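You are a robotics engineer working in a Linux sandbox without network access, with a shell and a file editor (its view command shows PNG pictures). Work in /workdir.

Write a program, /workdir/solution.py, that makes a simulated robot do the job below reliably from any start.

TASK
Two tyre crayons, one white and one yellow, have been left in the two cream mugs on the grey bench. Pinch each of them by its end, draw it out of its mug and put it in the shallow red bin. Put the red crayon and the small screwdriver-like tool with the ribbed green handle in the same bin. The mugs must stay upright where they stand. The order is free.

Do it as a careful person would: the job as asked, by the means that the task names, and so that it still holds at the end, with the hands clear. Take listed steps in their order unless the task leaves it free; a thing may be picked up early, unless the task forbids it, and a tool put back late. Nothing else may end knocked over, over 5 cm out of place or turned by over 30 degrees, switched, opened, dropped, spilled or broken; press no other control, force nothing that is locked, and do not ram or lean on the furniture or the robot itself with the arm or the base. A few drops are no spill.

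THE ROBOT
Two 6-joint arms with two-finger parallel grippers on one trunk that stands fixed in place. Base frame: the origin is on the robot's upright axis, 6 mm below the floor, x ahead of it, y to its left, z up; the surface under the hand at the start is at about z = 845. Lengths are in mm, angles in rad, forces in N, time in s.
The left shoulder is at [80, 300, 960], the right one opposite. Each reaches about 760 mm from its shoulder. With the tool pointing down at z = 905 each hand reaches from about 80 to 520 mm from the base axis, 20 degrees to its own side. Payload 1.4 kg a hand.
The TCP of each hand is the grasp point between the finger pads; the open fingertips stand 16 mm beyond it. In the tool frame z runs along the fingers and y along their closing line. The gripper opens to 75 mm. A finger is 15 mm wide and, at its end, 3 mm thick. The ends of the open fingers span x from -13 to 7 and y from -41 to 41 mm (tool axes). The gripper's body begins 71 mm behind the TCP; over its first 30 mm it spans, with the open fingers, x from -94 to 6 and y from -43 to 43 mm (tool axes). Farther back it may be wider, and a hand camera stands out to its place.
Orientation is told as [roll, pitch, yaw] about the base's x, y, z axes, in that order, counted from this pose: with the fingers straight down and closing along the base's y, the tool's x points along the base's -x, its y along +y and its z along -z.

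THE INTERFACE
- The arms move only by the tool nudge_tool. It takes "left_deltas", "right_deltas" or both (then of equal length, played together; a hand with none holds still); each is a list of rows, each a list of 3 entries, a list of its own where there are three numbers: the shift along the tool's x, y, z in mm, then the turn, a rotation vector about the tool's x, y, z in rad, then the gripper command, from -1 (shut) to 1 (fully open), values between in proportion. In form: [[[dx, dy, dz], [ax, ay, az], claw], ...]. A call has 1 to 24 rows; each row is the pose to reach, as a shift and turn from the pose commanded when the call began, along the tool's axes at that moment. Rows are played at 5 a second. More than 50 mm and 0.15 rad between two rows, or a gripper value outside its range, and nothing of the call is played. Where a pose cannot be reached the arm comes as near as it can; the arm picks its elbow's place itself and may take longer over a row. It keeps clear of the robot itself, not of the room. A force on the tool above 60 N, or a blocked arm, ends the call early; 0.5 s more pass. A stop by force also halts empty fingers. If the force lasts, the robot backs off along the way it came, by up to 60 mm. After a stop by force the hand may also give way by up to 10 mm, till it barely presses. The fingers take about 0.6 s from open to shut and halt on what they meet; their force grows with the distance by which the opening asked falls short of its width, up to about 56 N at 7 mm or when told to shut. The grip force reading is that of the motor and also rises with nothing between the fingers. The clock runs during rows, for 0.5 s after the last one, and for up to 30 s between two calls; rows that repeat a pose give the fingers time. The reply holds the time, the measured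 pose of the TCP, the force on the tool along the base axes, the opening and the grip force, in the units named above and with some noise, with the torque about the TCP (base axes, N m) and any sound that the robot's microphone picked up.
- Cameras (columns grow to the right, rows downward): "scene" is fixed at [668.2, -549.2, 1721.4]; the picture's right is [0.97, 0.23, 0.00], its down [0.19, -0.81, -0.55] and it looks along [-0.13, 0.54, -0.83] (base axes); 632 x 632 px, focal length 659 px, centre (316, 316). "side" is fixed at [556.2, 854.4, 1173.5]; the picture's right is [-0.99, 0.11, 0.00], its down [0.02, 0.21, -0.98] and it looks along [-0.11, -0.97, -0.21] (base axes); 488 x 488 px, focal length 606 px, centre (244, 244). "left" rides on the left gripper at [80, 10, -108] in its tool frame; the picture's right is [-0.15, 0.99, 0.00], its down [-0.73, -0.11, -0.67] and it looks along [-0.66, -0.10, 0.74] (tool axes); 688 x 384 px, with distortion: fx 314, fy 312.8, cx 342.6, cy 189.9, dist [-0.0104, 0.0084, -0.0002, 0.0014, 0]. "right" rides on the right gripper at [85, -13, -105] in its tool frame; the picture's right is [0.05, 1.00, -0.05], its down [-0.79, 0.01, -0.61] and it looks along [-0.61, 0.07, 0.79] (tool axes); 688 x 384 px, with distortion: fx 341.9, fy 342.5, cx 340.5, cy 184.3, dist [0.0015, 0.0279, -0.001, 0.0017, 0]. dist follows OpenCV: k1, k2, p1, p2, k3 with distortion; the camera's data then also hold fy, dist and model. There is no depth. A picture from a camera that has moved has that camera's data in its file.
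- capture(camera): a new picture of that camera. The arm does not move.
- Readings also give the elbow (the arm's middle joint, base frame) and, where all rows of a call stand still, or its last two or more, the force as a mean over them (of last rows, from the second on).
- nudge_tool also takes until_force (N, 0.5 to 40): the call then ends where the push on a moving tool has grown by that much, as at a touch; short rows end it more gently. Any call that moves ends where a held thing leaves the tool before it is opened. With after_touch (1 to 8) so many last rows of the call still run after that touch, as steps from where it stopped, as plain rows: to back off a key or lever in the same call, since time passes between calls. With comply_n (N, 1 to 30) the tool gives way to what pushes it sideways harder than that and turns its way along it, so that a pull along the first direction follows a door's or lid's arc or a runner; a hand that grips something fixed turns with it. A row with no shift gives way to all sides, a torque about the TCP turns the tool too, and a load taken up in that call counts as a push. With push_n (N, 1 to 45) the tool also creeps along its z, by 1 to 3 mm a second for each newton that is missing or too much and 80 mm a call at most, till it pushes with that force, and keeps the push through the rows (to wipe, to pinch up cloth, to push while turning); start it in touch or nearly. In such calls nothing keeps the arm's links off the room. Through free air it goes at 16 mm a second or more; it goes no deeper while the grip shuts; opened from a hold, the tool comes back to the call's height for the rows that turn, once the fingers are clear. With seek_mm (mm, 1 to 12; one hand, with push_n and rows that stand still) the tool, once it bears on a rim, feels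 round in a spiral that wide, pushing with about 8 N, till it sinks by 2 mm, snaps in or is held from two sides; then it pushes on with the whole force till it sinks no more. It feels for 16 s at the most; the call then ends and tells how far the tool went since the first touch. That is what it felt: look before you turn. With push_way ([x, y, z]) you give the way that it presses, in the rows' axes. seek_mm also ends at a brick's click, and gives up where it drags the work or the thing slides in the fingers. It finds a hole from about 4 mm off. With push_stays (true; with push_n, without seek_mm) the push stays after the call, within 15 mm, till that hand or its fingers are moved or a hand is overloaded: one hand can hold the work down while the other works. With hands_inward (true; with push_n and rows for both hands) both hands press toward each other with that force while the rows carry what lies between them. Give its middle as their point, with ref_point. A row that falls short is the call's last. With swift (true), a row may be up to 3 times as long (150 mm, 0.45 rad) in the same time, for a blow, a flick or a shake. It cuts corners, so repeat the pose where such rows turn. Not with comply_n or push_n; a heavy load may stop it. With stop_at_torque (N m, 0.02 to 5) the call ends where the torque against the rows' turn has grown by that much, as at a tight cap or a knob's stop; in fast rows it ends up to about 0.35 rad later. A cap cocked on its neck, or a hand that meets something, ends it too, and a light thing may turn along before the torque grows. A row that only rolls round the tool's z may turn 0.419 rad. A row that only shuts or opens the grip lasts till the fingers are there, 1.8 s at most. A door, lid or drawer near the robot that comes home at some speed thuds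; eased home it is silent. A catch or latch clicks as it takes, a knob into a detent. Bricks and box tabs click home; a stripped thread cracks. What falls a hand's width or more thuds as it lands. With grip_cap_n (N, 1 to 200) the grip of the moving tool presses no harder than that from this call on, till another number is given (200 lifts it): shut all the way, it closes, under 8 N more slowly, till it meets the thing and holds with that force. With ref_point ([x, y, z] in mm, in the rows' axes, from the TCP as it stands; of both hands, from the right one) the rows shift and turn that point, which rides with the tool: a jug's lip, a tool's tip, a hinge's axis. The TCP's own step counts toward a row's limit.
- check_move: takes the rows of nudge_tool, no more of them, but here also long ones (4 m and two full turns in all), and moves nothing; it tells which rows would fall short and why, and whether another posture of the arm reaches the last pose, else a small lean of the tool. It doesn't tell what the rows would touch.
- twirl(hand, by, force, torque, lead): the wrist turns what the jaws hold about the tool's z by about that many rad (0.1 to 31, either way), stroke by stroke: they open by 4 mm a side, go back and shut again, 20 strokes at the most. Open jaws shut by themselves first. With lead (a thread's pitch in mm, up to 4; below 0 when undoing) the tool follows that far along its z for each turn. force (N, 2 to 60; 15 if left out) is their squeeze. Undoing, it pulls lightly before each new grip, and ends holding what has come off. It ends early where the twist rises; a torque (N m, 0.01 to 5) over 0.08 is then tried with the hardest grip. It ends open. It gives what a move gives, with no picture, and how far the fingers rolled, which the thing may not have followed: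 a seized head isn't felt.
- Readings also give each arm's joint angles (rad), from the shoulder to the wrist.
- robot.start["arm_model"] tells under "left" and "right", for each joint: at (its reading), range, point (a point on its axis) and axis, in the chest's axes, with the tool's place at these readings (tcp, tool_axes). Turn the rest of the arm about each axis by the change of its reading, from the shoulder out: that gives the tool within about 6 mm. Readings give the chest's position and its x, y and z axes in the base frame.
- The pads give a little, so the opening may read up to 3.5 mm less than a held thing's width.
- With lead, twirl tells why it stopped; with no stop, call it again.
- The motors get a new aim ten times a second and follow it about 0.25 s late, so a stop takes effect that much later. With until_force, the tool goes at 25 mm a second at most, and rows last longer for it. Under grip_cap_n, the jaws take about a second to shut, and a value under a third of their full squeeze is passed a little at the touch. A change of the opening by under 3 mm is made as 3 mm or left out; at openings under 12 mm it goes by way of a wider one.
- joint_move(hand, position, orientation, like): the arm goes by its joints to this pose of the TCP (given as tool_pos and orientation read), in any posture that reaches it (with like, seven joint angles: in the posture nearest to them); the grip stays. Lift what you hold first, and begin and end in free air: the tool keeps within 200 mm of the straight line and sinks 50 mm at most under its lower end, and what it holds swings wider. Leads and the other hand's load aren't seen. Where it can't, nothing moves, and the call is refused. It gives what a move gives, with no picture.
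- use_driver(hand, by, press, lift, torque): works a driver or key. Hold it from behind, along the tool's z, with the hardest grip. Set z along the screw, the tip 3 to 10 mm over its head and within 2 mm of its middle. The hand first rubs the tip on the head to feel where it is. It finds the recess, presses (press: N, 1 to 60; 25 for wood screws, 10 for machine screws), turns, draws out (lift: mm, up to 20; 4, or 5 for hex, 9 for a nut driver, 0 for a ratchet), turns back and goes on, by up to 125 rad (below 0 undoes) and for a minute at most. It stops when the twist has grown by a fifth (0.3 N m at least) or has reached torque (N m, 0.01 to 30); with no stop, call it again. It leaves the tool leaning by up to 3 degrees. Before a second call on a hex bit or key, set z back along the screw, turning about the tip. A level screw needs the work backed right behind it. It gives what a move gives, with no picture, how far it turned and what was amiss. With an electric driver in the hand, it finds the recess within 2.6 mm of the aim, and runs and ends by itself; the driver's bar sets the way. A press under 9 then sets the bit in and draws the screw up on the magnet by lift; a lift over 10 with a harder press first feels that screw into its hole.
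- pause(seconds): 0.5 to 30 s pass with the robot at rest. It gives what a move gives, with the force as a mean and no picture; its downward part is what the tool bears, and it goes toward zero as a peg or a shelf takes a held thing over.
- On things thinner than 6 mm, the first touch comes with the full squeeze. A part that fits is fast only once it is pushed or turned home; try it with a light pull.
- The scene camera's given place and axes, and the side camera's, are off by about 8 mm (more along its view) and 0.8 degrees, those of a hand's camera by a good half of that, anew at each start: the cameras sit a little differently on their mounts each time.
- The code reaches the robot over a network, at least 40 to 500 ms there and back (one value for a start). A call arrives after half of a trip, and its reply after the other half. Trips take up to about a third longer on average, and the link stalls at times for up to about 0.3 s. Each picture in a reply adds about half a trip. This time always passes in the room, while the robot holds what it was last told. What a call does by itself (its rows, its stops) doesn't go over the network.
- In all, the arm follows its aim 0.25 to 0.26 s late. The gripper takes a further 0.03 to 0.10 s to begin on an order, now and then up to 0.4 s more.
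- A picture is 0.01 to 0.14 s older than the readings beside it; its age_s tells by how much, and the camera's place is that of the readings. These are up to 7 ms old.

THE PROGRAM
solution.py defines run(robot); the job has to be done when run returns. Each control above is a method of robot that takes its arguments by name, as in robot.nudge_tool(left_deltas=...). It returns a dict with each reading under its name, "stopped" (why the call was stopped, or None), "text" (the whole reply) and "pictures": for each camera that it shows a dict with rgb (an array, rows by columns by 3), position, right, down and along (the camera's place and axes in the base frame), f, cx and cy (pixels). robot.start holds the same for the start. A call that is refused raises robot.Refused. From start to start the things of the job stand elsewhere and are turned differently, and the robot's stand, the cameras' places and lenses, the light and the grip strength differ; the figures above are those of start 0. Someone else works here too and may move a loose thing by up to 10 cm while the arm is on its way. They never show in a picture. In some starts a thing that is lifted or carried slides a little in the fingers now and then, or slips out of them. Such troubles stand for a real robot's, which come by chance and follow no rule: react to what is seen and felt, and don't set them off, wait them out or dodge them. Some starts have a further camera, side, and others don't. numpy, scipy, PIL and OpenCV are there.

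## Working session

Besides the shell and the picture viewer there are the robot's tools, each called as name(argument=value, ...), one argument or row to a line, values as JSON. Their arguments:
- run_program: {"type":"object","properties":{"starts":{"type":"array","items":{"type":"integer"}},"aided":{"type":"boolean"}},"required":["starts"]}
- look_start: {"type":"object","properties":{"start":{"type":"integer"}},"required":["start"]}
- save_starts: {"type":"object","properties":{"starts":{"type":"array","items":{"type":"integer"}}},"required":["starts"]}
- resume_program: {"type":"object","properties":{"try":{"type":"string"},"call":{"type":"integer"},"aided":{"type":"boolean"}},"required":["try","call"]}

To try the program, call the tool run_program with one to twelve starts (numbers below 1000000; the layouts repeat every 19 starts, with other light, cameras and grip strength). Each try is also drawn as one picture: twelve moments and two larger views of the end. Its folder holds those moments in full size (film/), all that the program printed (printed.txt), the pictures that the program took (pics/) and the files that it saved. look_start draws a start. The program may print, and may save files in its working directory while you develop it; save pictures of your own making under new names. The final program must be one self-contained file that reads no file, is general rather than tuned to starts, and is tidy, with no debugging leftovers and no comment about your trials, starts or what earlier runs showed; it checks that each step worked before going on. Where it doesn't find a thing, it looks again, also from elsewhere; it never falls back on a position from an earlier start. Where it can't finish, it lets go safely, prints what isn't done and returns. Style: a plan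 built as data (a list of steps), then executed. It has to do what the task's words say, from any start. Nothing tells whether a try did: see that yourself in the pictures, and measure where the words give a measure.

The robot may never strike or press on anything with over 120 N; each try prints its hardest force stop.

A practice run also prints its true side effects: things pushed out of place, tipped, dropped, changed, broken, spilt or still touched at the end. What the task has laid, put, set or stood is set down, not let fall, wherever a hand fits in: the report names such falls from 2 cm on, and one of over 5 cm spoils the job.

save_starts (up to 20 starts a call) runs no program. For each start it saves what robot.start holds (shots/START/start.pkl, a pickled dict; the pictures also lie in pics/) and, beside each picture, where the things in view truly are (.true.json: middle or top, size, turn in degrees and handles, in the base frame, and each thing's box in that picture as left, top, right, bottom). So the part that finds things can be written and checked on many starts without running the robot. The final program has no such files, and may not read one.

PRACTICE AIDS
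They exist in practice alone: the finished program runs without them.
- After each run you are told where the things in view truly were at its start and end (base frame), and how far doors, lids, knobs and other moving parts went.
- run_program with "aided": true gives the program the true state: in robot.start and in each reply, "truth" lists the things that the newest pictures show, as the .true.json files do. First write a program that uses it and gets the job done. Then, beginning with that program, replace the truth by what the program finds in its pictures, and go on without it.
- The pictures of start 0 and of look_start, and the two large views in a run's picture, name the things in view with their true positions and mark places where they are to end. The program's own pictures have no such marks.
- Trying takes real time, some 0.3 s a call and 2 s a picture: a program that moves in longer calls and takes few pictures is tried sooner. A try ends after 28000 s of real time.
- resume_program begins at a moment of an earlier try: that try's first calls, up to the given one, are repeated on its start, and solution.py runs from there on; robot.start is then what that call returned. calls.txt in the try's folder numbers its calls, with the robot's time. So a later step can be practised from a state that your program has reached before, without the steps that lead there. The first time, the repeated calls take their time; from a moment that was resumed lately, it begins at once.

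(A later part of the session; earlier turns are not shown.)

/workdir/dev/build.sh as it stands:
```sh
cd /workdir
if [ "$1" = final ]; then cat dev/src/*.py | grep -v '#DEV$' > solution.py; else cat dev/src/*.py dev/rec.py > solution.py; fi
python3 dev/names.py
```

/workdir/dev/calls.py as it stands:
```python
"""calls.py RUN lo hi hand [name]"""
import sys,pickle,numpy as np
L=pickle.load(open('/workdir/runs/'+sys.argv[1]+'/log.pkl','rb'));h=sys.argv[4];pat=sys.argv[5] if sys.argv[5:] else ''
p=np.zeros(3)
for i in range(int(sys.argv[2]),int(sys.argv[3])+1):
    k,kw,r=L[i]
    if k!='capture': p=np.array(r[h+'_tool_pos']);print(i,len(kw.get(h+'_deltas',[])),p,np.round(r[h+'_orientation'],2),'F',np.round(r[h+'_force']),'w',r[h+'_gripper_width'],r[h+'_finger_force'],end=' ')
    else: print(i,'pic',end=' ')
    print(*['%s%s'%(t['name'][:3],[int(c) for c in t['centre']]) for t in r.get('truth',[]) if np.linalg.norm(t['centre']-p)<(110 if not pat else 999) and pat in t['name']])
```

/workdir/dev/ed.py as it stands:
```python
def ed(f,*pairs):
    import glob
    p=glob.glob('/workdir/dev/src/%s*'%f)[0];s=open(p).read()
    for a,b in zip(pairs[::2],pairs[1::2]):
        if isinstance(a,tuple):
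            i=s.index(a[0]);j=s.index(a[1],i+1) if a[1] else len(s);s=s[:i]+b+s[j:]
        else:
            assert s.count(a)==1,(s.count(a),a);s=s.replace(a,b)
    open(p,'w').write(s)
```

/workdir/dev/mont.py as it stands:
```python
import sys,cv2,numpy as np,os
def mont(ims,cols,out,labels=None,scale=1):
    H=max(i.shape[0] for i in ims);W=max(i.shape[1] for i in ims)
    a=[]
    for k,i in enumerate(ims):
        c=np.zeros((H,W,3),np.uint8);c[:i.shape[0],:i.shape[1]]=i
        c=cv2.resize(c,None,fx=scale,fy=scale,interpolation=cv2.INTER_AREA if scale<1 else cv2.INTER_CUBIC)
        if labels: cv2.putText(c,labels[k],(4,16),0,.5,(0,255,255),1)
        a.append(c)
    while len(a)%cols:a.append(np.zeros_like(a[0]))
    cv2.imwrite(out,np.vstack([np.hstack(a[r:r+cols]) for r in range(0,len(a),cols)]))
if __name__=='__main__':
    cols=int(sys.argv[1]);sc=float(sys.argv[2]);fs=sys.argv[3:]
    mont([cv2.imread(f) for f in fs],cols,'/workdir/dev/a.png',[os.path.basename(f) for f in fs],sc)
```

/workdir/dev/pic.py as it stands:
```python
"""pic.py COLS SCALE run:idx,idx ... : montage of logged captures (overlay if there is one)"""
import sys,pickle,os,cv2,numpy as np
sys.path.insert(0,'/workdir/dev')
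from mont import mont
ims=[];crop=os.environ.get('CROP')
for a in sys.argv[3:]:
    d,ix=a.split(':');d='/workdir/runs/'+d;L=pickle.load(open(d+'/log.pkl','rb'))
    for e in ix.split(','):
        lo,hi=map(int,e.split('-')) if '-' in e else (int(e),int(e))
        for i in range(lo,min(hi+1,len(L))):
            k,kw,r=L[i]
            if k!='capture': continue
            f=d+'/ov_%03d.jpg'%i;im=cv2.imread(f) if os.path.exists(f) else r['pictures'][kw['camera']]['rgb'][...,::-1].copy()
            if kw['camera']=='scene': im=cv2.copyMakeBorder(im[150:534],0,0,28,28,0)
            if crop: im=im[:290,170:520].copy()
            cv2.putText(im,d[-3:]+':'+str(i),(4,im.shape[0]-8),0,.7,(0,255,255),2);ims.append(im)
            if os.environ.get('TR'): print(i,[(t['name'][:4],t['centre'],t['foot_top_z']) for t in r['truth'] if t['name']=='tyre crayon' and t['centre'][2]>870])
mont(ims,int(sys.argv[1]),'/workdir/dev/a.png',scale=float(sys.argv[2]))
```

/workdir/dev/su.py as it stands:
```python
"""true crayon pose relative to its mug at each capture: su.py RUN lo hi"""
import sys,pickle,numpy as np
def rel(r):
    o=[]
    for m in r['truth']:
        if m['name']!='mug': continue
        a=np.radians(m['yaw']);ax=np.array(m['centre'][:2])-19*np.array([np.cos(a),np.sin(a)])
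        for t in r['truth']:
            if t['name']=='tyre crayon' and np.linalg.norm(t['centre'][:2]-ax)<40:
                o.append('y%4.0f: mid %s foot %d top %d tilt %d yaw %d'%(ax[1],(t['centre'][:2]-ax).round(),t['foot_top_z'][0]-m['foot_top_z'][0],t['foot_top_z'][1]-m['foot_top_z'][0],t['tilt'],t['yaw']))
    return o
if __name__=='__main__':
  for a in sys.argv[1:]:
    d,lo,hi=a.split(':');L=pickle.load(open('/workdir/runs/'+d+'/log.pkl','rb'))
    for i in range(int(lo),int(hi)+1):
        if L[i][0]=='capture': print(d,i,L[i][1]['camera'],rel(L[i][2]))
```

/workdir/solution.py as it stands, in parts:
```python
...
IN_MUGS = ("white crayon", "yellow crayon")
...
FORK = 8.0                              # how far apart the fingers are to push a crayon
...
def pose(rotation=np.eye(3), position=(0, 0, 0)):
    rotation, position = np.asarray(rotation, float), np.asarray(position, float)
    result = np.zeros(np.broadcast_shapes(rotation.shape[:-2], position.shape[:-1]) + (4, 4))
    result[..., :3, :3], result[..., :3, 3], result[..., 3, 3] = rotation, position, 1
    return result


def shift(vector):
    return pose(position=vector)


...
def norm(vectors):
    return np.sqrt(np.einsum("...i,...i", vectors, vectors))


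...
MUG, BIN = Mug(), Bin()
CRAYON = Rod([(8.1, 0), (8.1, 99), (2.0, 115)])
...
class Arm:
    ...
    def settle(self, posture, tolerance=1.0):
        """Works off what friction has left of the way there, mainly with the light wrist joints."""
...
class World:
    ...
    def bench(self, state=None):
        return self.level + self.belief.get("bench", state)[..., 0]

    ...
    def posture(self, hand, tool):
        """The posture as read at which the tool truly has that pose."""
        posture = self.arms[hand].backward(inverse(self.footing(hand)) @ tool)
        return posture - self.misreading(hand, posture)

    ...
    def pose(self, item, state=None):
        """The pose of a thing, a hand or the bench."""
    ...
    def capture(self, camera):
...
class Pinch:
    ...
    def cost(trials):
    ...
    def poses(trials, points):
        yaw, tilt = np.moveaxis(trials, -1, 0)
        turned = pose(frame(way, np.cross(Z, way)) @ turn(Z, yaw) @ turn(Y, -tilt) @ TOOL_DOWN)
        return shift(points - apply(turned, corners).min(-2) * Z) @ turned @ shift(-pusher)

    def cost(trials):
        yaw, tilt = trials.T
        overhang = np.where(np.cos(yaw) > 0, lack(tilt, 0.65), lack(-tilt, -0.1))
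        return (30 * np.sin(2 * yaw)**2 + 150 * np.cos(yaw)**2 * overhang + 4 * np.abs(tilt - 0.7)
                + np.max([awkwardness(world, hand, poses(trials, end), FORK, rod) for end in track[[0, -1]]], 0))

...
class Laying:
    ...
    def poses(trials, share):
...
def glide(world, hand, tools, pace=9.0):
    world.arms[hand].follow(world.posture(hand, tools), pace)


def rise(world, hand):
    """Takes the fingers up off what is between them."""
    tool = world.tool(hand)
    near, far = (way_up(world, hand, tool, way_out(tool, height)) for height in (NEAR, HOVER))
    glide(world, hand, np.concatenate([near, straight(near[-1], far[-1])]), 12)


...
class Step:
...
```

```bash
cd /workdir && G='!!!|push|in mug|pinch [wy]|EST' python3 dev/tr.py 020 | sed 's/ crayon//; s/EST.*true//; s/\[[-0-9. ]*\]$//' | cut -c1-90
```

```text
12:42 in mug white merit 42 lean 32 foot r 24 4
12:42  mid [-4 2] foot 5 top 113 tilt 61 yaw 165
12:42 push left cost 0 
12:60 !!! mug moved 
12:69 in mug white merit 41 lean 32 foot r 24 4
12:69  mid [-4 2] foot 5 top 113 tilt 61 yaw 164
12:69 push left cost 0 
12:82 !!! mug moved 
12:86 !!! mug moved 
12:95 in mug white merit 33 lean 16 foot r 4 4
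12:95  mid [-17 9] foot 6 top 123 tilt 77 yaw 165
12:95 push left cost 0 
12:136 in mug white merit 36 lean 0 foot r 6 4
12:136  mid [-1 5] foot 7 top 122 tilt 90 yaw -19
12:136 pinch white left cost 4 cover 16 tilt 55 bank 0 
12:170 !!! parts bin moved 
12:177 !!! parts bin moved 
12:200 !!! parts bin moved 
12:211 in mug yellow merit 55 lean 35 foot r 29 4
12:211  mid [ 1 -6] foot 5 top 113 tilt 60 yaw -81
12:211 push right cost 0 
12:233 in mug yellow merit 47 lean 35 foot r 29 4
12:233  mid [ 1 -6] foot 5 top 113 tilt 60 yaw -81
12:233 push right cost 4 
12:257 !!! mug moved 
12:281 in mug yellow merit 57 lean 32 foot r 24 4
12:281  mid [-3 -6] foot 5 top 113 tilt 62 yaw -74
12:281 push right cost 0 
12:291 !!! mug moved 
12:300 in mug yellow merit 60 lean 35 foot r 28 4
12:300  mid [ 0 -5] foot 5 top 113 tilt 61 yaw -72
12:300 push right cost 0 
12:321 in mug yellow merit 60 lean 35 foot r 29 4
12:321  mid [ 0 -5] foot 5 top 113 tilt 61 yaw -72
12:321 push right cost 4 
12:339 !!! mug moved 
12:350 !!! mug moved 
12:363 in mug yellow merit 58 lean 0 foot r 24 4
12:363  mid [-11 20] foot 7 top 122 tilt 90 yaw -126
12:363 push right cost 3 
12:363 pinch yellow right cost 2 cover 4 tilt 45 bank 3 
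12:409 in mug yellow merit 68 lean 0 foot r 4 4
12:409  mid [2 1] foot 7 top 122 tilt 90 yaw -113
12:409 pinch yellow right cost 3 cover 16 tilt 61 bank -0 
22:42 in mug white merit 45 lean 32 foot r 24 4
22:42  mid [-5 -3] foot 5 top 113 tilt 61 yaw -162
22:42 push left cost 1 
22:58 !!! mug moved 
22:62 !!! mug moved 
22:71 in mug white merit 45 lean 16 foot r 4 4
22:71  mid [-17 -6] foot 6 top 122 tilt 75 yaw -160
22:71 push left cost 2 
22:114 in mug white merit 43 lean 0 foot r 3 4
22:114  mid [-2 1] foot 7 top 122 tilt 90 yaw -7
22:114 pinch white left cost 3 cover 16 tilt 59 bank 0 
22:165 in mug yellow merit 57 lean 18 foot r 0 4
22:165  mid [-15 7] foot 6 top 122 tilt 75 yaw 142
22:165 push left cost 0 
22:165 push right cost 0 
22:197 in mug yellow merit 69 lean 0 foot r 6 4
22:197  mid [-1 -5] foot 7 top 122 tilt 90 yaw 65
22:197 pinch yellow right cost 5 cover 15 tilt 53 bank -0 
38:42 in mug white merit 64 lean 23 foot r 10 4
38:42  mid [ 12 -11] foot 6 top 121 tilt 70 yaw -60
38:42 push left cost 2 
38:42 push right cost 3 
38:79 in mug white merit 51 lean 0 foot r 8 4
38:79  mid [2 8] foot 7 top 122 tilt 90 yaw 96
38:79 pinch white left cost 5 cover 15 tilt 54 bank -0 
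38:122 in mug yellow merit 53 lean 25 foot r 12 4
38:122  mid [ -3 -13] foot 7 top 119 tilt 90 yaw -101
38:122 push right cost 2 
38:165 in mug yellow merit 67 lean 0 foot r 9 4
38:165  mid [1 9] foot 7 top 122 tilt 90 yaw -133
38:165 pinch yellow right cost 3 cover 16 tilt 59 bank -0 
41:42 in mug white merit 36 lean 32 foot r 24 4
41:42  mid [-5 -1] foot 5 top 113 tilt 61 yaw -178
41:42 push left cost 1 
41:57 !!! mug moved 
41:62 !!! mug moved 
41:71 in mug white merit 30 lean 33 foot r 25 4
41:79 in mug white merit 1 lean 0 foot r 28 4
41:85 pinch white right cost 236 cover 4 tilt 53 bank -52 
41:93 in mug white merit 31 lean 33 foot r 25 4
41:93  mid [-4 -2] foot 5 top 113 tilt 61 yaw -179
41:93 push left cost 1 
41:111 !!! mug moved 
41:116 !!! mug moved 
41:121 !!! mug moved 
41:130 in mug white merit 18 lean 35 foot r 28 4
41:138 in mug white merit 3 lean 13 foot r 8 4
41:149 pinch white left cost 901 cover 7 tilt 63 bank -52 
41:157 in mug white merit 20 lean 35 foot r 28 4
41:165 in mug white merit 2 lean 0 foot r 28 4
41:173 pinch white right cost 123 cover 8 tilt 35 bank 13 
41:181 in mug white merit 18 lean 35 foot r 28 4
41:189 in mug white merit 3 lean 0 foot r 26 4
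41:193 pinch white right cost 218 cover 5 tilt 42 bank 39 
41:201 in mug white merit 18 lean 35 foot r 28 4
41:209 in mug white merit 2 lean 0 foot r 26 4
41:215 pinch white right cost 275 cover 7 tilt 63 bank 52 
41:223 in mug yellow merit 61 lean 35 foot r 28 4
41:223  mid [-1 5] foot 5 top 113 tilt 61 yaw 116
41:223 push left cost 1 
41:223 push right cost 0 
41:243 !!! mug moved 
41:252 in mug yellow merit 61 lean 35 foot r 28 4
41:252  mid [-2 4] foot 5 top 113 tilt 61 yaw 117
41:252 push left cost 1 
41:252 push right cost 0 
41:263 !!! mug moved 
41:272 in mug yellow merit 60 lean 33 foot r 25 4
41:272  mid [-2 4] foot 5 top 113 tilt 61 yaw 118
41:272 push left cost 1 
41:272 push right cost 0 
41:289 !!! mug moved 
41:298 in mug yellow merit 59 lean 35 foot r 28 4
41:298  mid [-1 6] foot 5 top 113 tilt 61 yaw 117
41:298 push left cost 3 
41:298 push right cost 0 
41:318 !!! mug moved 
41:327 in mug yellow merit 60 lean 35 foot r 28 4
41:327  mid [-0 6] foot 5 top 113 tilt 61 yaw 117
41:327 push right cost 0 
41:347 !!! mug moved 
41:356 in mug yellow merit 60 lean 35 foot r 28 4
41:356  mid [-0 6] foot 5 top 113 tilt 61 yaw 116
41:356 push right cost 0 
41:375 !!! mug moved 
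41:384 in mug yellow merit 59 lean 35 foot r 28 4
41:384  mid [0 6] foot 5 top 113 tilt 61 yaw 114
41:384 push right cost 0 
41:400 !!! mug moved 
48:42 in mug white merit 49 lean 32 foot r 24 4
48:42  mid [-4 -1] foot 5 top 113 tilt 61 yaw 176
48:42 push left cost 0 
48:58 !!! mug moved 
48:64 !!! mug moved 
48:73 in mug white merit 47 lean 32 foot r 24 4
48:73  mid [-4 0] foot 5 top 113 tilt 61 yaw 175
48:73 push left cost 0 
48:94 !!! mug moved 
48:115 in mug white merit 36 lean 33 foot r 25 4
48:115  mid [-4 -2] foot 5 top 113 tilt 61 yaw 174
48:115 push left cost 0 
48:129 !!! mug moved 
48:138 in mug white merit 8 lean 25 foot r 12 4
48:146 in mug white merit 47 lean 32 foot r 24 4
48:146  mid [-5 0] foot 5 top 113 tilt 61 yaw 172
48:146 push left cost 0 
48:157 !!! mug moved 
48:163 !!! mug moved 
48:172 in mug white merit 8 lean 23 foot r 8 4
48:180 in mug white merit 43 lean 33 foot r 25 4
48:180  mid [-5 -3] foot 5 top 113 tilt 61 yaw 173
48:180 push left cost 0 
48:198 !!! mug moved 
48:207 in mug white merit 8 lean 23 foot r 8 4
48:215 in mug white merit 36 lean 33 foot r 25 4
48:215  mid [-5 0] foot 5 top 113 tilt 61 yaw 151
48:215 push left cost 1 
48:248 in mug white merit 37 lean 33 foot r 25 4
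48:248  mid [-5 0] foot 5 top 113 tilt 61 yaw 151
48:248 push left cost 1 
48:283 in mug white merit 34 lean 35 foot r 29 4
48:283  mid [-5 0] foot 5 top 113 tilt 61 yaw 151
48:283 push left cost 1 
48:299 !!! mug moved 
48:303 !!! mug moved 
48:312 in mug white merit 34 lean 35 foot r 29 4
48:312  mid [-8 -0] foot 5 top 114 tilt 63 yaw 140
48:312 push left cost 4 
48:334 in mug white merit 33 lean 32 foot r 24 4
48:334  mid [-8 -0] foot 5 top 114 tilt 63 yaw 140
48:334 push left cost 11 
48:354 in mug yellow merit 59 lean 0 foot r 13 4
48:354  mid [-9 8] foot 7 top 122 tilt 90 yaw -149
48:354 pinch yellow left cost 11 cover 18 tilt 29 bank -0 
```

```bash
cd /workdir && CROP=1 python3 dev/pic.py 4 0.95 020_start41:236-243 020_start48:54-64 020_start12:222-224,333-354; python3 dev/calls.py 020_start41 239 243 right;  python3 dev/calls.py 020_start12 334 354 right | cut -c1-40,60-
```

```text
239 1 [ 456.2 -129.7  946.3] [ 0.03 -0.61  0.4 ] F [ 2.  0. -1.] w 7.5 0.2 tyr[479, -168, 901] mug[492, -158, 890]
240 1 [ 455.2 -130.2  946.4] [ 0.03 -0.6   0.4 ] F [-1.  1. -3.] w 7.5 0.1 tyr[479, -168, 901] mug[492, -158, 890]
241 1 [ 455.8 -130.1  948.9] [ 0.03 -0.61  0.4 ] F [ 1.  1. -1.] w 7.5 0.1 tyr[479, -168, 901] mug[492, -158, 890]
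242 15 [ 470.6 -159.   945.9] [ 0.04 -0.61  0.4 ] F [-4. -0. -1.] w 7.5 0.2 tyr[489, -188, 901] mug[502, -177, 890]
243 pic tyr[489, -188, 901] mug[502, -177, 890]
334 pic 
335 1 [ 670.9 -271.3  976.2] [ 0.01 -1.2 -0.] w 8.2 0.0 tyr[665, -223, 906] mug[648, -227, 894]
336 1 [ 673.  -271.7  977.4] [ 0.   -1.2  2.] w 8.2 0.0 tyr[665, -223, 906] mug[648, -227, 894]
337 pic tyr[665, -223, 906] mug[648, -22
338 15 [ 659.8 -239.1  972.5] [ 0.05 -1.0.] w 8.2 0.1 tyr[663, -210, 910] mug[648, -225, 894]
339 pic tyr[663, -210, 910] mug[648, -22
340 1 [ 660.3 -237.6  977. ] [ 0.06 -1.2 -2.] w 8.2 0.0 tyr[664, -209, 910] mug[648, -225, 894]
341 1 [ 660.3 -237.6  977.2] [ 0.06 -1.2 -1.] w 8.2 0.0 tyr[664, -209, 910] mug[648, -225, 894]
342 1 [ 662.2 -236.5  980.9] [ 0.04 -1.2 -0.] w 8.2 0.1 tyr[665, -209, 910] mug[648, -225, 894]
343 1 [ 662.1 -236.6  980.5] [ 0.04 -1.2 -1.] w 8.2 0.0 tyr[665, -209, 910] mug[648, -225, 894]
344 1 [ 662.  -236.3  980.4] [ 0.05 -1.2.] w 8.2 0.2 tyr[665, -209, 910] mug[648, -225, 894]
345 12 [ 652.3 -210.9  976.1] [ 0.09 -1.. -0.] w 8.2 0.0 tyr[653, -194, 912] mug[647, -224, 894]
346 pic tyr[654, -194, 912] mug[647, -22
347 1 [ 652.4 -210.2  977.8] [ 0.1  -1.2.] w 8.2 0.1 tyr[653, -193, 911] mug[647, -224, 894]
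348 1 [ 652.5 -210.2  978.8] [ 0.1  -1.2 -0.] w 8.2 0.1 tyr[653, -193, 911] mug[647, -224, 894]
349 6 [ 648.9 -202.8  975.6] [ 0.09 -1.2  0.] w 8.2 0.0 tyr[652, -190, 912] mug[647, -222, 894]
350 pic tyr[652, -190, 912] mug[647, -22
351 1 [ 648.2 -201.   977.3] [ 0.09 -1.2 -2.] w 8.2 0.0 tyr[653, -189, 912] mug[646, -221, 894]
352 1 [ 649.5 -199.9  979.7] [ 0.09 -1.2 -1.] w 8.2 0.1 tyr[653, -189, 912] mug[646, -221, 894]
353 pic tyr[653, -189, 912] mug[646, -22
354 11 [ 655.9 -227.2  977.2] [ 0.09 -1.. -1.] w 8.2 0.0 tyr[652, -192, 911] mug[646, -221, 894]
```

View /workdir/dev/a.png

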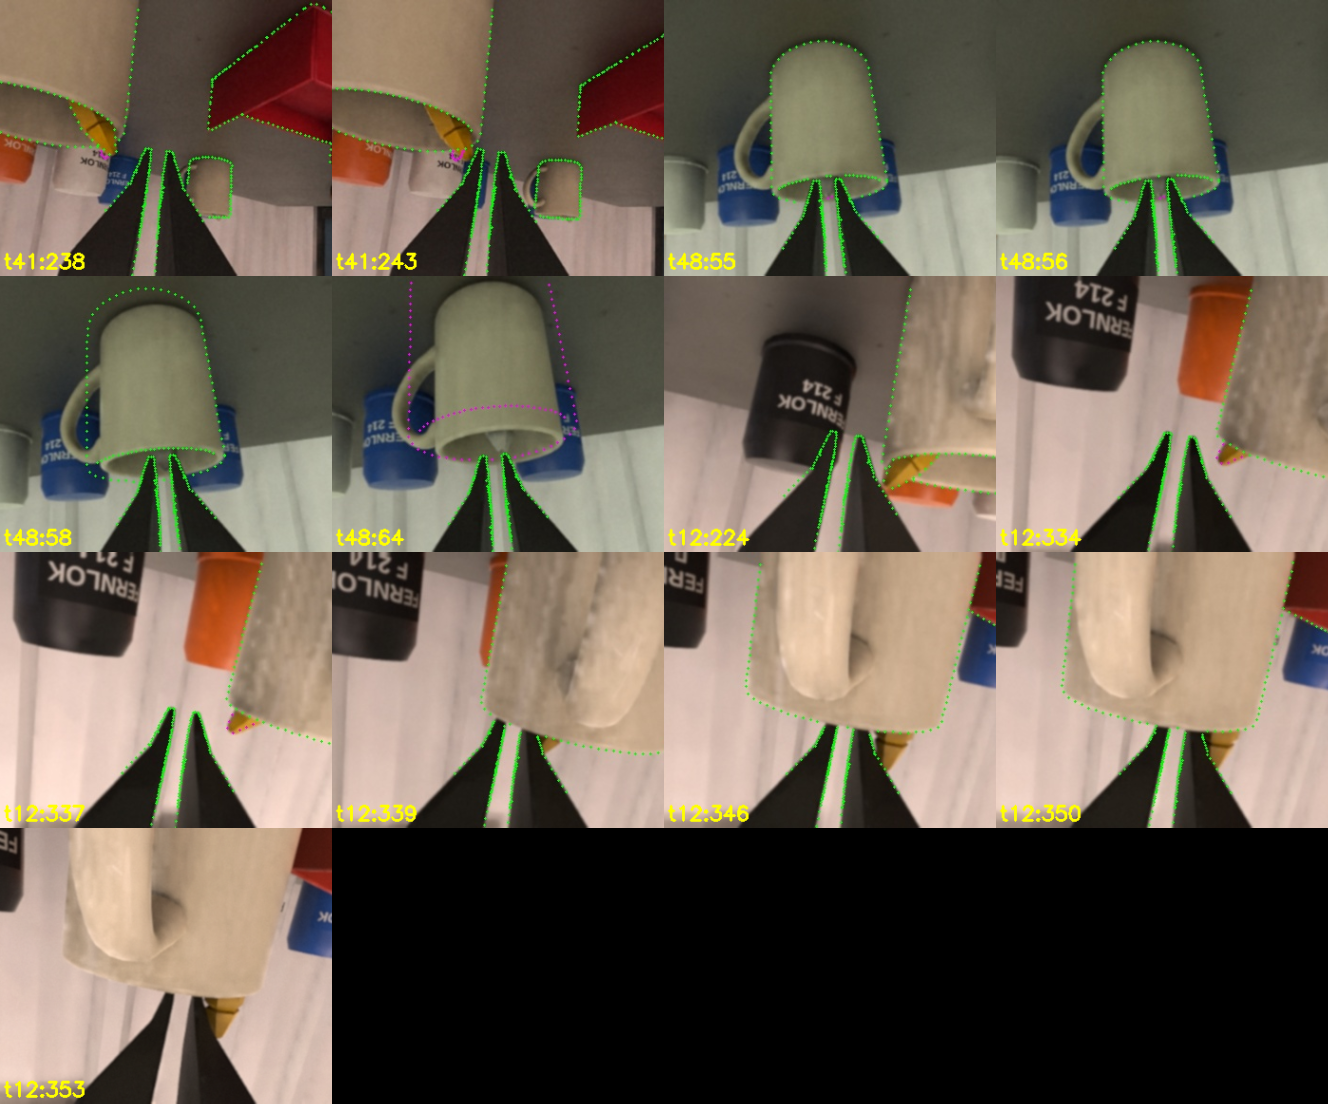

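```bash
cd /workdir/dev && python3 - <<'E'
from ed import ed
ed('60','''    They push with the flat of one finger, or with the fork that both make.
''','''    They push with the flat of one finger, or with the fork that both make, and rise along the
    arc of its tip; pushed level, it would jam and shove the mug.
''',
'''    track = np.linspace(tip - 21 * way, foot - 14 * way, 9) + (world.bench() + MUG.height + 8) * Z
''','''    left = np.linspace(norm(foot - tip) + 2, 0, 10)[:, None]
    heights = np.minimum(np.sqrt(CRAYON.length**2 - left**2) + 3, MUG.height + 17)
    track = foot - (left + 14) * way + (world.bench() + heights) * Z
''','''poses(trials, end), FORK, rod) for end in track[[0, -1]]], 0))''','''poses(trials, end), FORK, rod) for end in track[[1, -1]]], 0))''')
ed('70',('    for part in (tools[1:5]','    rise(world, hand)'),'''    tools, stand = shift((world.pose(mug) - stand)[:3, 3]) @ tools, world.pose(mug)
    for part in np.split(tools[1:], 3):
        glide(world, hand, part, 3)
        watch(world, hand, mug, stand, 6, 6)
    arm.settle(world.posture(hand, tools[-1]), 2.5)
    world.capture(hand)  #DEV
    glide(world, hand, tools[:5:-1], 4)
''',
'def watch(world, hand, thing, planned, limit=14, must_show=True):','def watch(world, hand, thing, planned, limit=14, doubt=1.5, must_show=True):',
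'[1.5, 1.5, 0, 0, 0, 0.015','[doubt, doubt, 0, 0, 0, 0.015','''        watch(world, hand, mug, stand, 6)
''','''        watch(world, hand, mug, stand, 6, 6)
''')
E
cat > su_plan.py <<'E'
ATTEMPTS=2
def make_plan(world):
    plan = [Step(get_ready), Step(find_fingers), Step(survey)]
    for name in IN_MUGS:
        plan += [Step(action, world.rods[name]) for action in (locate, stand_up)]
    return plan
E
cat > sut.sh <<'E'
cd /workdir;G='!!!|pinch [wy]|EST|stand_up:' python3 dev/tr.py $1 | sed 's/ crayon//; s/EST.*true mid//; s/foot . //; s/tilt [0-9]* yaw/yaw/; s/cost.*cover/c/; s/ tilt.*//; s/!!! mug moved/MOVED/' | awk -F: '{if($1!=p)printf "\n%s: ",$1; p=$1; $1=""; printf "%s |",$0}';echo
E
cd .. && sh dev/build.sh && cat dev/su_plan.py >> solution.py
```

```text
1718 lines
```

run_program(
  starts=[41,12,48,3],
  aided=true,
)

```text
start 41: the program ran to its end; ended at 308 s after 214 calls; force stops 0; side effects: spares10 was dropped, not set down; tyre crayon was let fall 7 cm into its place; picture: runs/021_start41/film.png
truly, at the start (base frame, mm): tyre crayon middle [542.0, 252.0, 851.0], turned -133.0 degrees; parts bin middle [465.0, 38.0, 867.0], turned 99.0 degrees; tyre crayon middle [659.0, 161.0, 901.0], turned -178.0 degrees; valve core driver middle [548.0, -351.0, 853.0], turned -6.0 degrees; tyre crayon middle [479.0, -168.0, 901.0], turned 116.0 degrees; mug middle [665.0, 143.0, 890.0], turned -86.0 degrees; mug middle [492.0, -158.0, 890.0], turned 52.0 degrees; funnel middle [415.0, -481.0, 905.0], turned 69.0 degrees; brake disc middle [580.0, 520.0, 865.0], turned -47.0 degrees; motor oil bottle middle [605.0, -515.0, 954.0], turned 36.0 degrees; lid middle [605.0, -515.0, 1058.0], turned 36.0 degrees; oil filter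 middle [775.0, -167.0, 889.0], turned -133.0 degrees; shop rag middle [452.0, -706.0, 844.0], its own corners [[568.0, -773.0, 843.0], [567.0, -771.0, 845.0], [330.0, -746.0, 845.0], [328.0, -748.0, 843.0]], 51% lying open; oil can middle [798.0, -466.0, 935.0], turned -128.0 degrees; oil filter middle [827.0, -303.0, 889.0], turned -95.0 degrees
truly, at the end (base frame, mm): tyre crayon middle [542.0, 252.0, 851.0], turned -133.0 degrees; parts bin middle [465.0, 38.0, 867.0], turned 99.0 degrees; tyre crayon middle [675.0, 164.0, 907.0], turned -25.0 degrees; valve core driver middle [548.0, -351.0, 853.0], turned -6.0 degrees; tyre crayon middle [487.0, -180.0, 907.0], turned 43.0 degrees; mug middle [669.0, 143.0, 890.0], turned -86.0 degrees; mug middle [497.0, -166.0, 890.0], turned 52.0 degrees; funnel middle [415.0, -481.0, 905.0], turned 69.0 degrees; oil filter middle [775.0, -167.0, 889.0], turned -133.0 degrees; motor oil bottle middle [605.0, -515.0, 954.0], turned 36.0 degrees; lid middle [605.0, -515.0, 1058.0], turned 36.0 degrees; oil filter middle [777.0, -61.0, 889.0], turned -115.0 degrees; oil filter middle [827.0, -303.0, 889.0], turned -95.0 degrees; brake disc middle [580.0, 520.0, 865.0], turned -47.0 degrees
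stand_up: the right mug has moved
Not done: the green tool is not in the bin.
Not done: the red crayon is not in the bin.
Not done: the yellow crayon is not in the bin.
Not done: the white crayon is not in the bin.

start 12: the program ran to its end; ended at 405 s after 271 calls; force stops 0; side effects: none; picture: runs/021_start12/film.png
truly, at the start (base frame, mm): tyre crayon middle [486.0, 258.0, 855.0], turned 136.0 degrees; parts bin middle [635.0, -70.0, 870.0], turned 149.0 degrees; tyre crayon middle [660.0, 201.0, 906.0], turned 165.0 degrees; valve core driver middle [406.0, -235.0, 858.0], turned -104.0 degrees; tyre crayon middle [671.0, -247.0, 906.0], turned -81.0 degrees; mug middle [667.0, 180.0, 894.0], turned -80.0 degrees; mug middle [653.0, -250.0, 894.0], turned -153.0 degrees; funnel middle [537.0, -562.0, 909.0], turned 99.0 degrees; brake disc middle [684.0, 470.0, 870.0], turned -57.0 degrees; oil filter middle [789.0, -318.0, 893.0], turned -111.0 degrees; oil filter middle [776.0, 157.0, 893.0], turned -117.0 degrees
truly, at the end (base frame, mm): tyre crayon middle [486.0, 258.0, 855.0], turned 136.0 degrees; parts bin middle [635.0, -70.0, 870.0], turned 149.0 degrees; tyre crayon middle [661.0, 202.0, 906.0], turned 164.0 degrees; valve core driver middle [406.0, -235.0, 858.0], turned -104.0 degrees; tyre crayon middle [662.0, -200.0, 906.0], turned -76.0 degrees; mug middle [667.0, 180.0, 894.0], turned -80.0 degrees; mug middle [646.0, -204.0, 894.0], turned -150.0 degrees; oil filter middle [789.0, -318.0, 893.0], turned -111.0 degrees; oil filter middle [839.0, -183.0, 893.0], turned -139.0 degrees; oil filter middle [836.0, -79.0, 893.0], turned -70.0 degrees; oil can middle [820.0, -488.0, 940.0], turned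 -52.0 degrees; oil filter middle [846.0, 32.0, 893.0], turned -80.0 degrees; funnel middle [537.0, -562.0, 909.0], turned 99.0 degrees; lid middle [735.0, -631.0, 1062.0], turned 114.0 degrees; motor oil bottle middle [735.0, -631.0, 958.0], turned 114.0 degrees; oil filter middle [776.0, 157.0, 893.0], turned -117.0 degrees
stand_up: the left mug has moved
stand_up: the left mug has moved
Not done: the green tool is not in the bin.
Not done: the red crayon is not in the bin.
Not done: the yellow crayon is not in the bin.
Not done: the white crayon is not in the bin.

start 48: the program ran to its end; ended at 270 s after 162 calls; force stops 0; side effects: none; picture: runs/021_start48/film.png
truly, at the start (base frame, mm): tyre crayon middle [307.0, 481.0, 843.0], turned -111.0 degrees; parts bin middle [364.0, 163.0, 859.0], turned -48.0 degrees; tyre crayon middle [470.0, 412.0, 893.0], turned 176.0 degrees; valve core driver middle [366.0, -134.0, 845.0], turned -52.0 degrees; tyre crayon middle [548.0, 76.0, 899.0], turned -149.0 degrees; mug middle [478.0, 394.0, 882.0], turned -79.0 degrees; mug middle [551.0, 50.0, 882.0], turned -108.0 degrees; funnel middle [512.0, -412.0, 897.0], turned 144.0 degrees; brake disc middle [489.0, 702.0, 857.0], turned -28.0 degrees; motor oil bottle middle [662.0, -437.0, 946.0], turned 47.0 degrees; shop rag middle [536.0, -582.0, 836.0], its own corners [[663.0, -622.0, 835.0], [662.0, -620.0, 837.0], [425.0, -647.0, 837.0], [424.0, -649.0, 835.0]], 51% lying open; lid middle [662.0, -437.0, 1050.0], turned 47.0 degrees; oil can middle [757.0, -303.0, 927.0], turned -68.0 degrees; oil filter middle [715.0, -82.0, 881.0], turned -137.0 degrees
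truly, at the end (base frame, mm): tyre crayon middle [307.0, 481.0, 843.0], turned -111.0 degrees; parts bin middle [364.0, 163.0, 859.0], turned -48.0 degrees; tyre crayon middle [494.0, 410.0, 893.0], turned 169.0 degrees; valve core driver middle [366.0, -134.0, 845.0], turned -52.0 degrees; tyre crayon middle [548.0, 76.0, 899.0], turned -149.0 degrees; mug middle [501.0, 392.0, 882.0], turned -80.0 degrees; mug middle [551.0, 50.0, 882.0], turned -108.0 degrees; oil filter middle [633.0, 188.0, 881.0], turned -34.0 degrees; oil filter middle [726.0, 62.0, 881.0], turned -113.0 degrees; oil filter middle [625.0, 296.0, 881.0], turned -81.0 degrees; oil filter middle [715.0, -82.0, 881.0], turned -137.0 degrees; funnel middle [512.0, -412.0, 897.0], turned 144.0 degrees; lid middle [662.0, -437.0, 1050.0], turned 47.0 degrees; oil filter middle [656.0, 453.0, 881.0], turned -101.0 degrees; motor oil bottle middle [662.0, -437.0, 946.0], turned 47.0 degrees; shop rag middle [536.0, -582.0, 836.0], its own corners [[663.0, -622.0, 835.0], [662.0, -620.0, 837.0], [425.0, -647.0, 837.0], [424.0, -649.0, 835.0]], 51% lying open
stand_up: the left mug has moved
stand_up: the left mug has moved
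Not done: the green tool is not in the bin.
Not done: the red crayon is not in the bin.
Not done: the yellow crayon is not in the bin.
Not done: the white crayon is not in the bin.

start 3: the program ran to its end; ended at 495 s after 344 calls; force stops 0; side effects: spares10 was dropped, not set down; tyre crayon was let fall 6 cm into its place; picture: runs/021_start3/film.png
truly, at the start (base frame, mm): tyre crayon middle [542.0, 252.0, 851.0], turned -133.0 degrees; parts bin middle [465.0, 38.0, 867.0], turned 99.0 degrees; tyre crayon middle [659.0, 160.0, 901.0], turned -161.0 degrees; valve core driver middle [548.0, -351.0, 853.0], turned -6.0 degrees; tyre crayon middle [481.0, -167.0, 901.0], turned 116.0 degrees; mug middle [665.0, 143.0, 890.0], turned -86.0 degrees; mug middle [492.0, -158.0, 890.0], turned 52.0 degrees; funnel middle [415.0, -481.0, 905.0], turned 69.0 degrees; brake disc middle [580.0, 520.0, 865.0], turned -47.0 degrees; motor oil bottle middle [605.0, -515.0, 954.0], turned 36.0 degrees; lid middle [605.0, -515.0, 1058.0], turned 36.0 degrees; oil filter middle [775.0, -167.0, 889.0], turned -133.0 degrees; shop rag middle [452.0, -706.0, 844.0], its own corners [[568.0, -773.0, 843.0], [567.0, -771.0, 845.0], [330.0, -746.0, 845.0], [328.0, -748.0, 843.0]], 51% lying open; oil can middle [798.0, -466.0, 935.0], turned -128.0 degrees; oil filter middle [827.0, -303.0, 889.0], turned -95.0 degrees
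truly, at the end (base frame, mm): tyre crayon middle [542.0, 252.0, 851.0], turned -133.0 degrees; parts bin middle [465.0, 38.0, 867.0], turned 99.0 degrees; tyre crayon middle [665.0, 169.0, 902.0], turned 129.0 degrees; valve core driver middle [548.0, -351.0, 853.0], turned -6.0 degrees; tyre crayon middle [482.0, -171.0, 907.0], turned 28.0 degrees; mug middle [666.0, 144.0, 890.0], turned -86.0 degrees; mug middle [493.0, -159.0, 890.0], turned 52.0 degrees; funnel middle [415.0, -481.0, 905.0], turned 69.0 degrees; oil filter middle [775.0, -167.0, 889.0], turned -133.0 degrees; oil filter middle [777.0, -61.0, 889.0], turned -115.0 degrees; lid middle [605.0, -515.0, 1058.0], turned 36.0 degrees; motor oil bottle middle [605.0, -515.0, 954.0], turned 36.0 degrees; oil filter middle [827.0, -303.0, 889.0], turned -95.0 degrees; brake disc middle [580.0, 520.0, 865.0], turned -47.0 degrees
stand_up: the left mug has moved
Not done: the green tool is not in the bin.
Not done: the red crayon is not in the bin.
Not done: the yellow crayon is not in the bin.
Not done: the white crayon is not in the bin.
```

```bash
cd /workdir && sh dev/sut.sh 021
```

```text
12:  42  [-4 2] top 113 yaw 165 | 82  [-4 2] top 113 yaw 164 | 122  [-4 2] top 113 yaw 164 | 159  [-3 3] top 113 yaw 164 | 198  [-3 3] top 113 yaw 164 | 206  [ 1 -6] top 113 yaw -81 | 233 MOVED [-1 6 0] | 233 stand_up  the left mug has moved | 236 MOVED [-1 7 0] | 242  [ 0 -6] top 113 yaw -81 | 268 MOVED [0 6 0] | 270 MOVED [-5 27 0] | 270 stand_up  the left mug has moved |
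3:  42  [-5 -2] top 113 yaw -161 | 85  [1 6] top 114 yaw 128 | 110 stand_up  the left mug has moved | 119  [1 6] top 114 yaw 128 | 156  [1 6] top 114 yaw 128 | 183  [0 6] top 114 yaw 129 | 227  [0 6] top 114 yaw 129 | 260  [0 6] top 114 yaw 129 | 268  [1 6] top 113 yaw 116 | 302  [ 14 -21] top 122 yaw 38 | 302 pinch yellow right c 4 | 344  [1 3] top 122 yaw 28 |
41:  42  [-5 -1] top 113 yaw -178 | 72  [-3 6] top 114 yaw 161 | 85 MOVED [3 0 0] | 100  [7 2] top 122 yaw -25 | 108  [-1 5] top 113 yaw 116 | 125 MOVED [ 3 -5 0] | 127 stand_up  the right mug has moved | 136  [-1 5] top 113 yaw 117 | 153 MOVED [ 2 -3 0] | 170  [ 12 -23] top 122 yaw 57 | 170 pinch yellow right c 4 | 214  [2 1] top 122 yaw 43 |
48:  42  [-4 -1] top 113 yaw 176 | 56 MOVED [11 -1 0] | 56 stand_up  the left mug has moved | 65  [-5 -2] top 113 yaw 175 | 99  [-5 -2] top 113 yaw 175 | 135  [-5 -3] top 113 yaw 176 | 153 MOVED [12 -1 0] | 153 stand_up  the left mug has moved | 162  [-9 8] top 122 yaw -149 |
```

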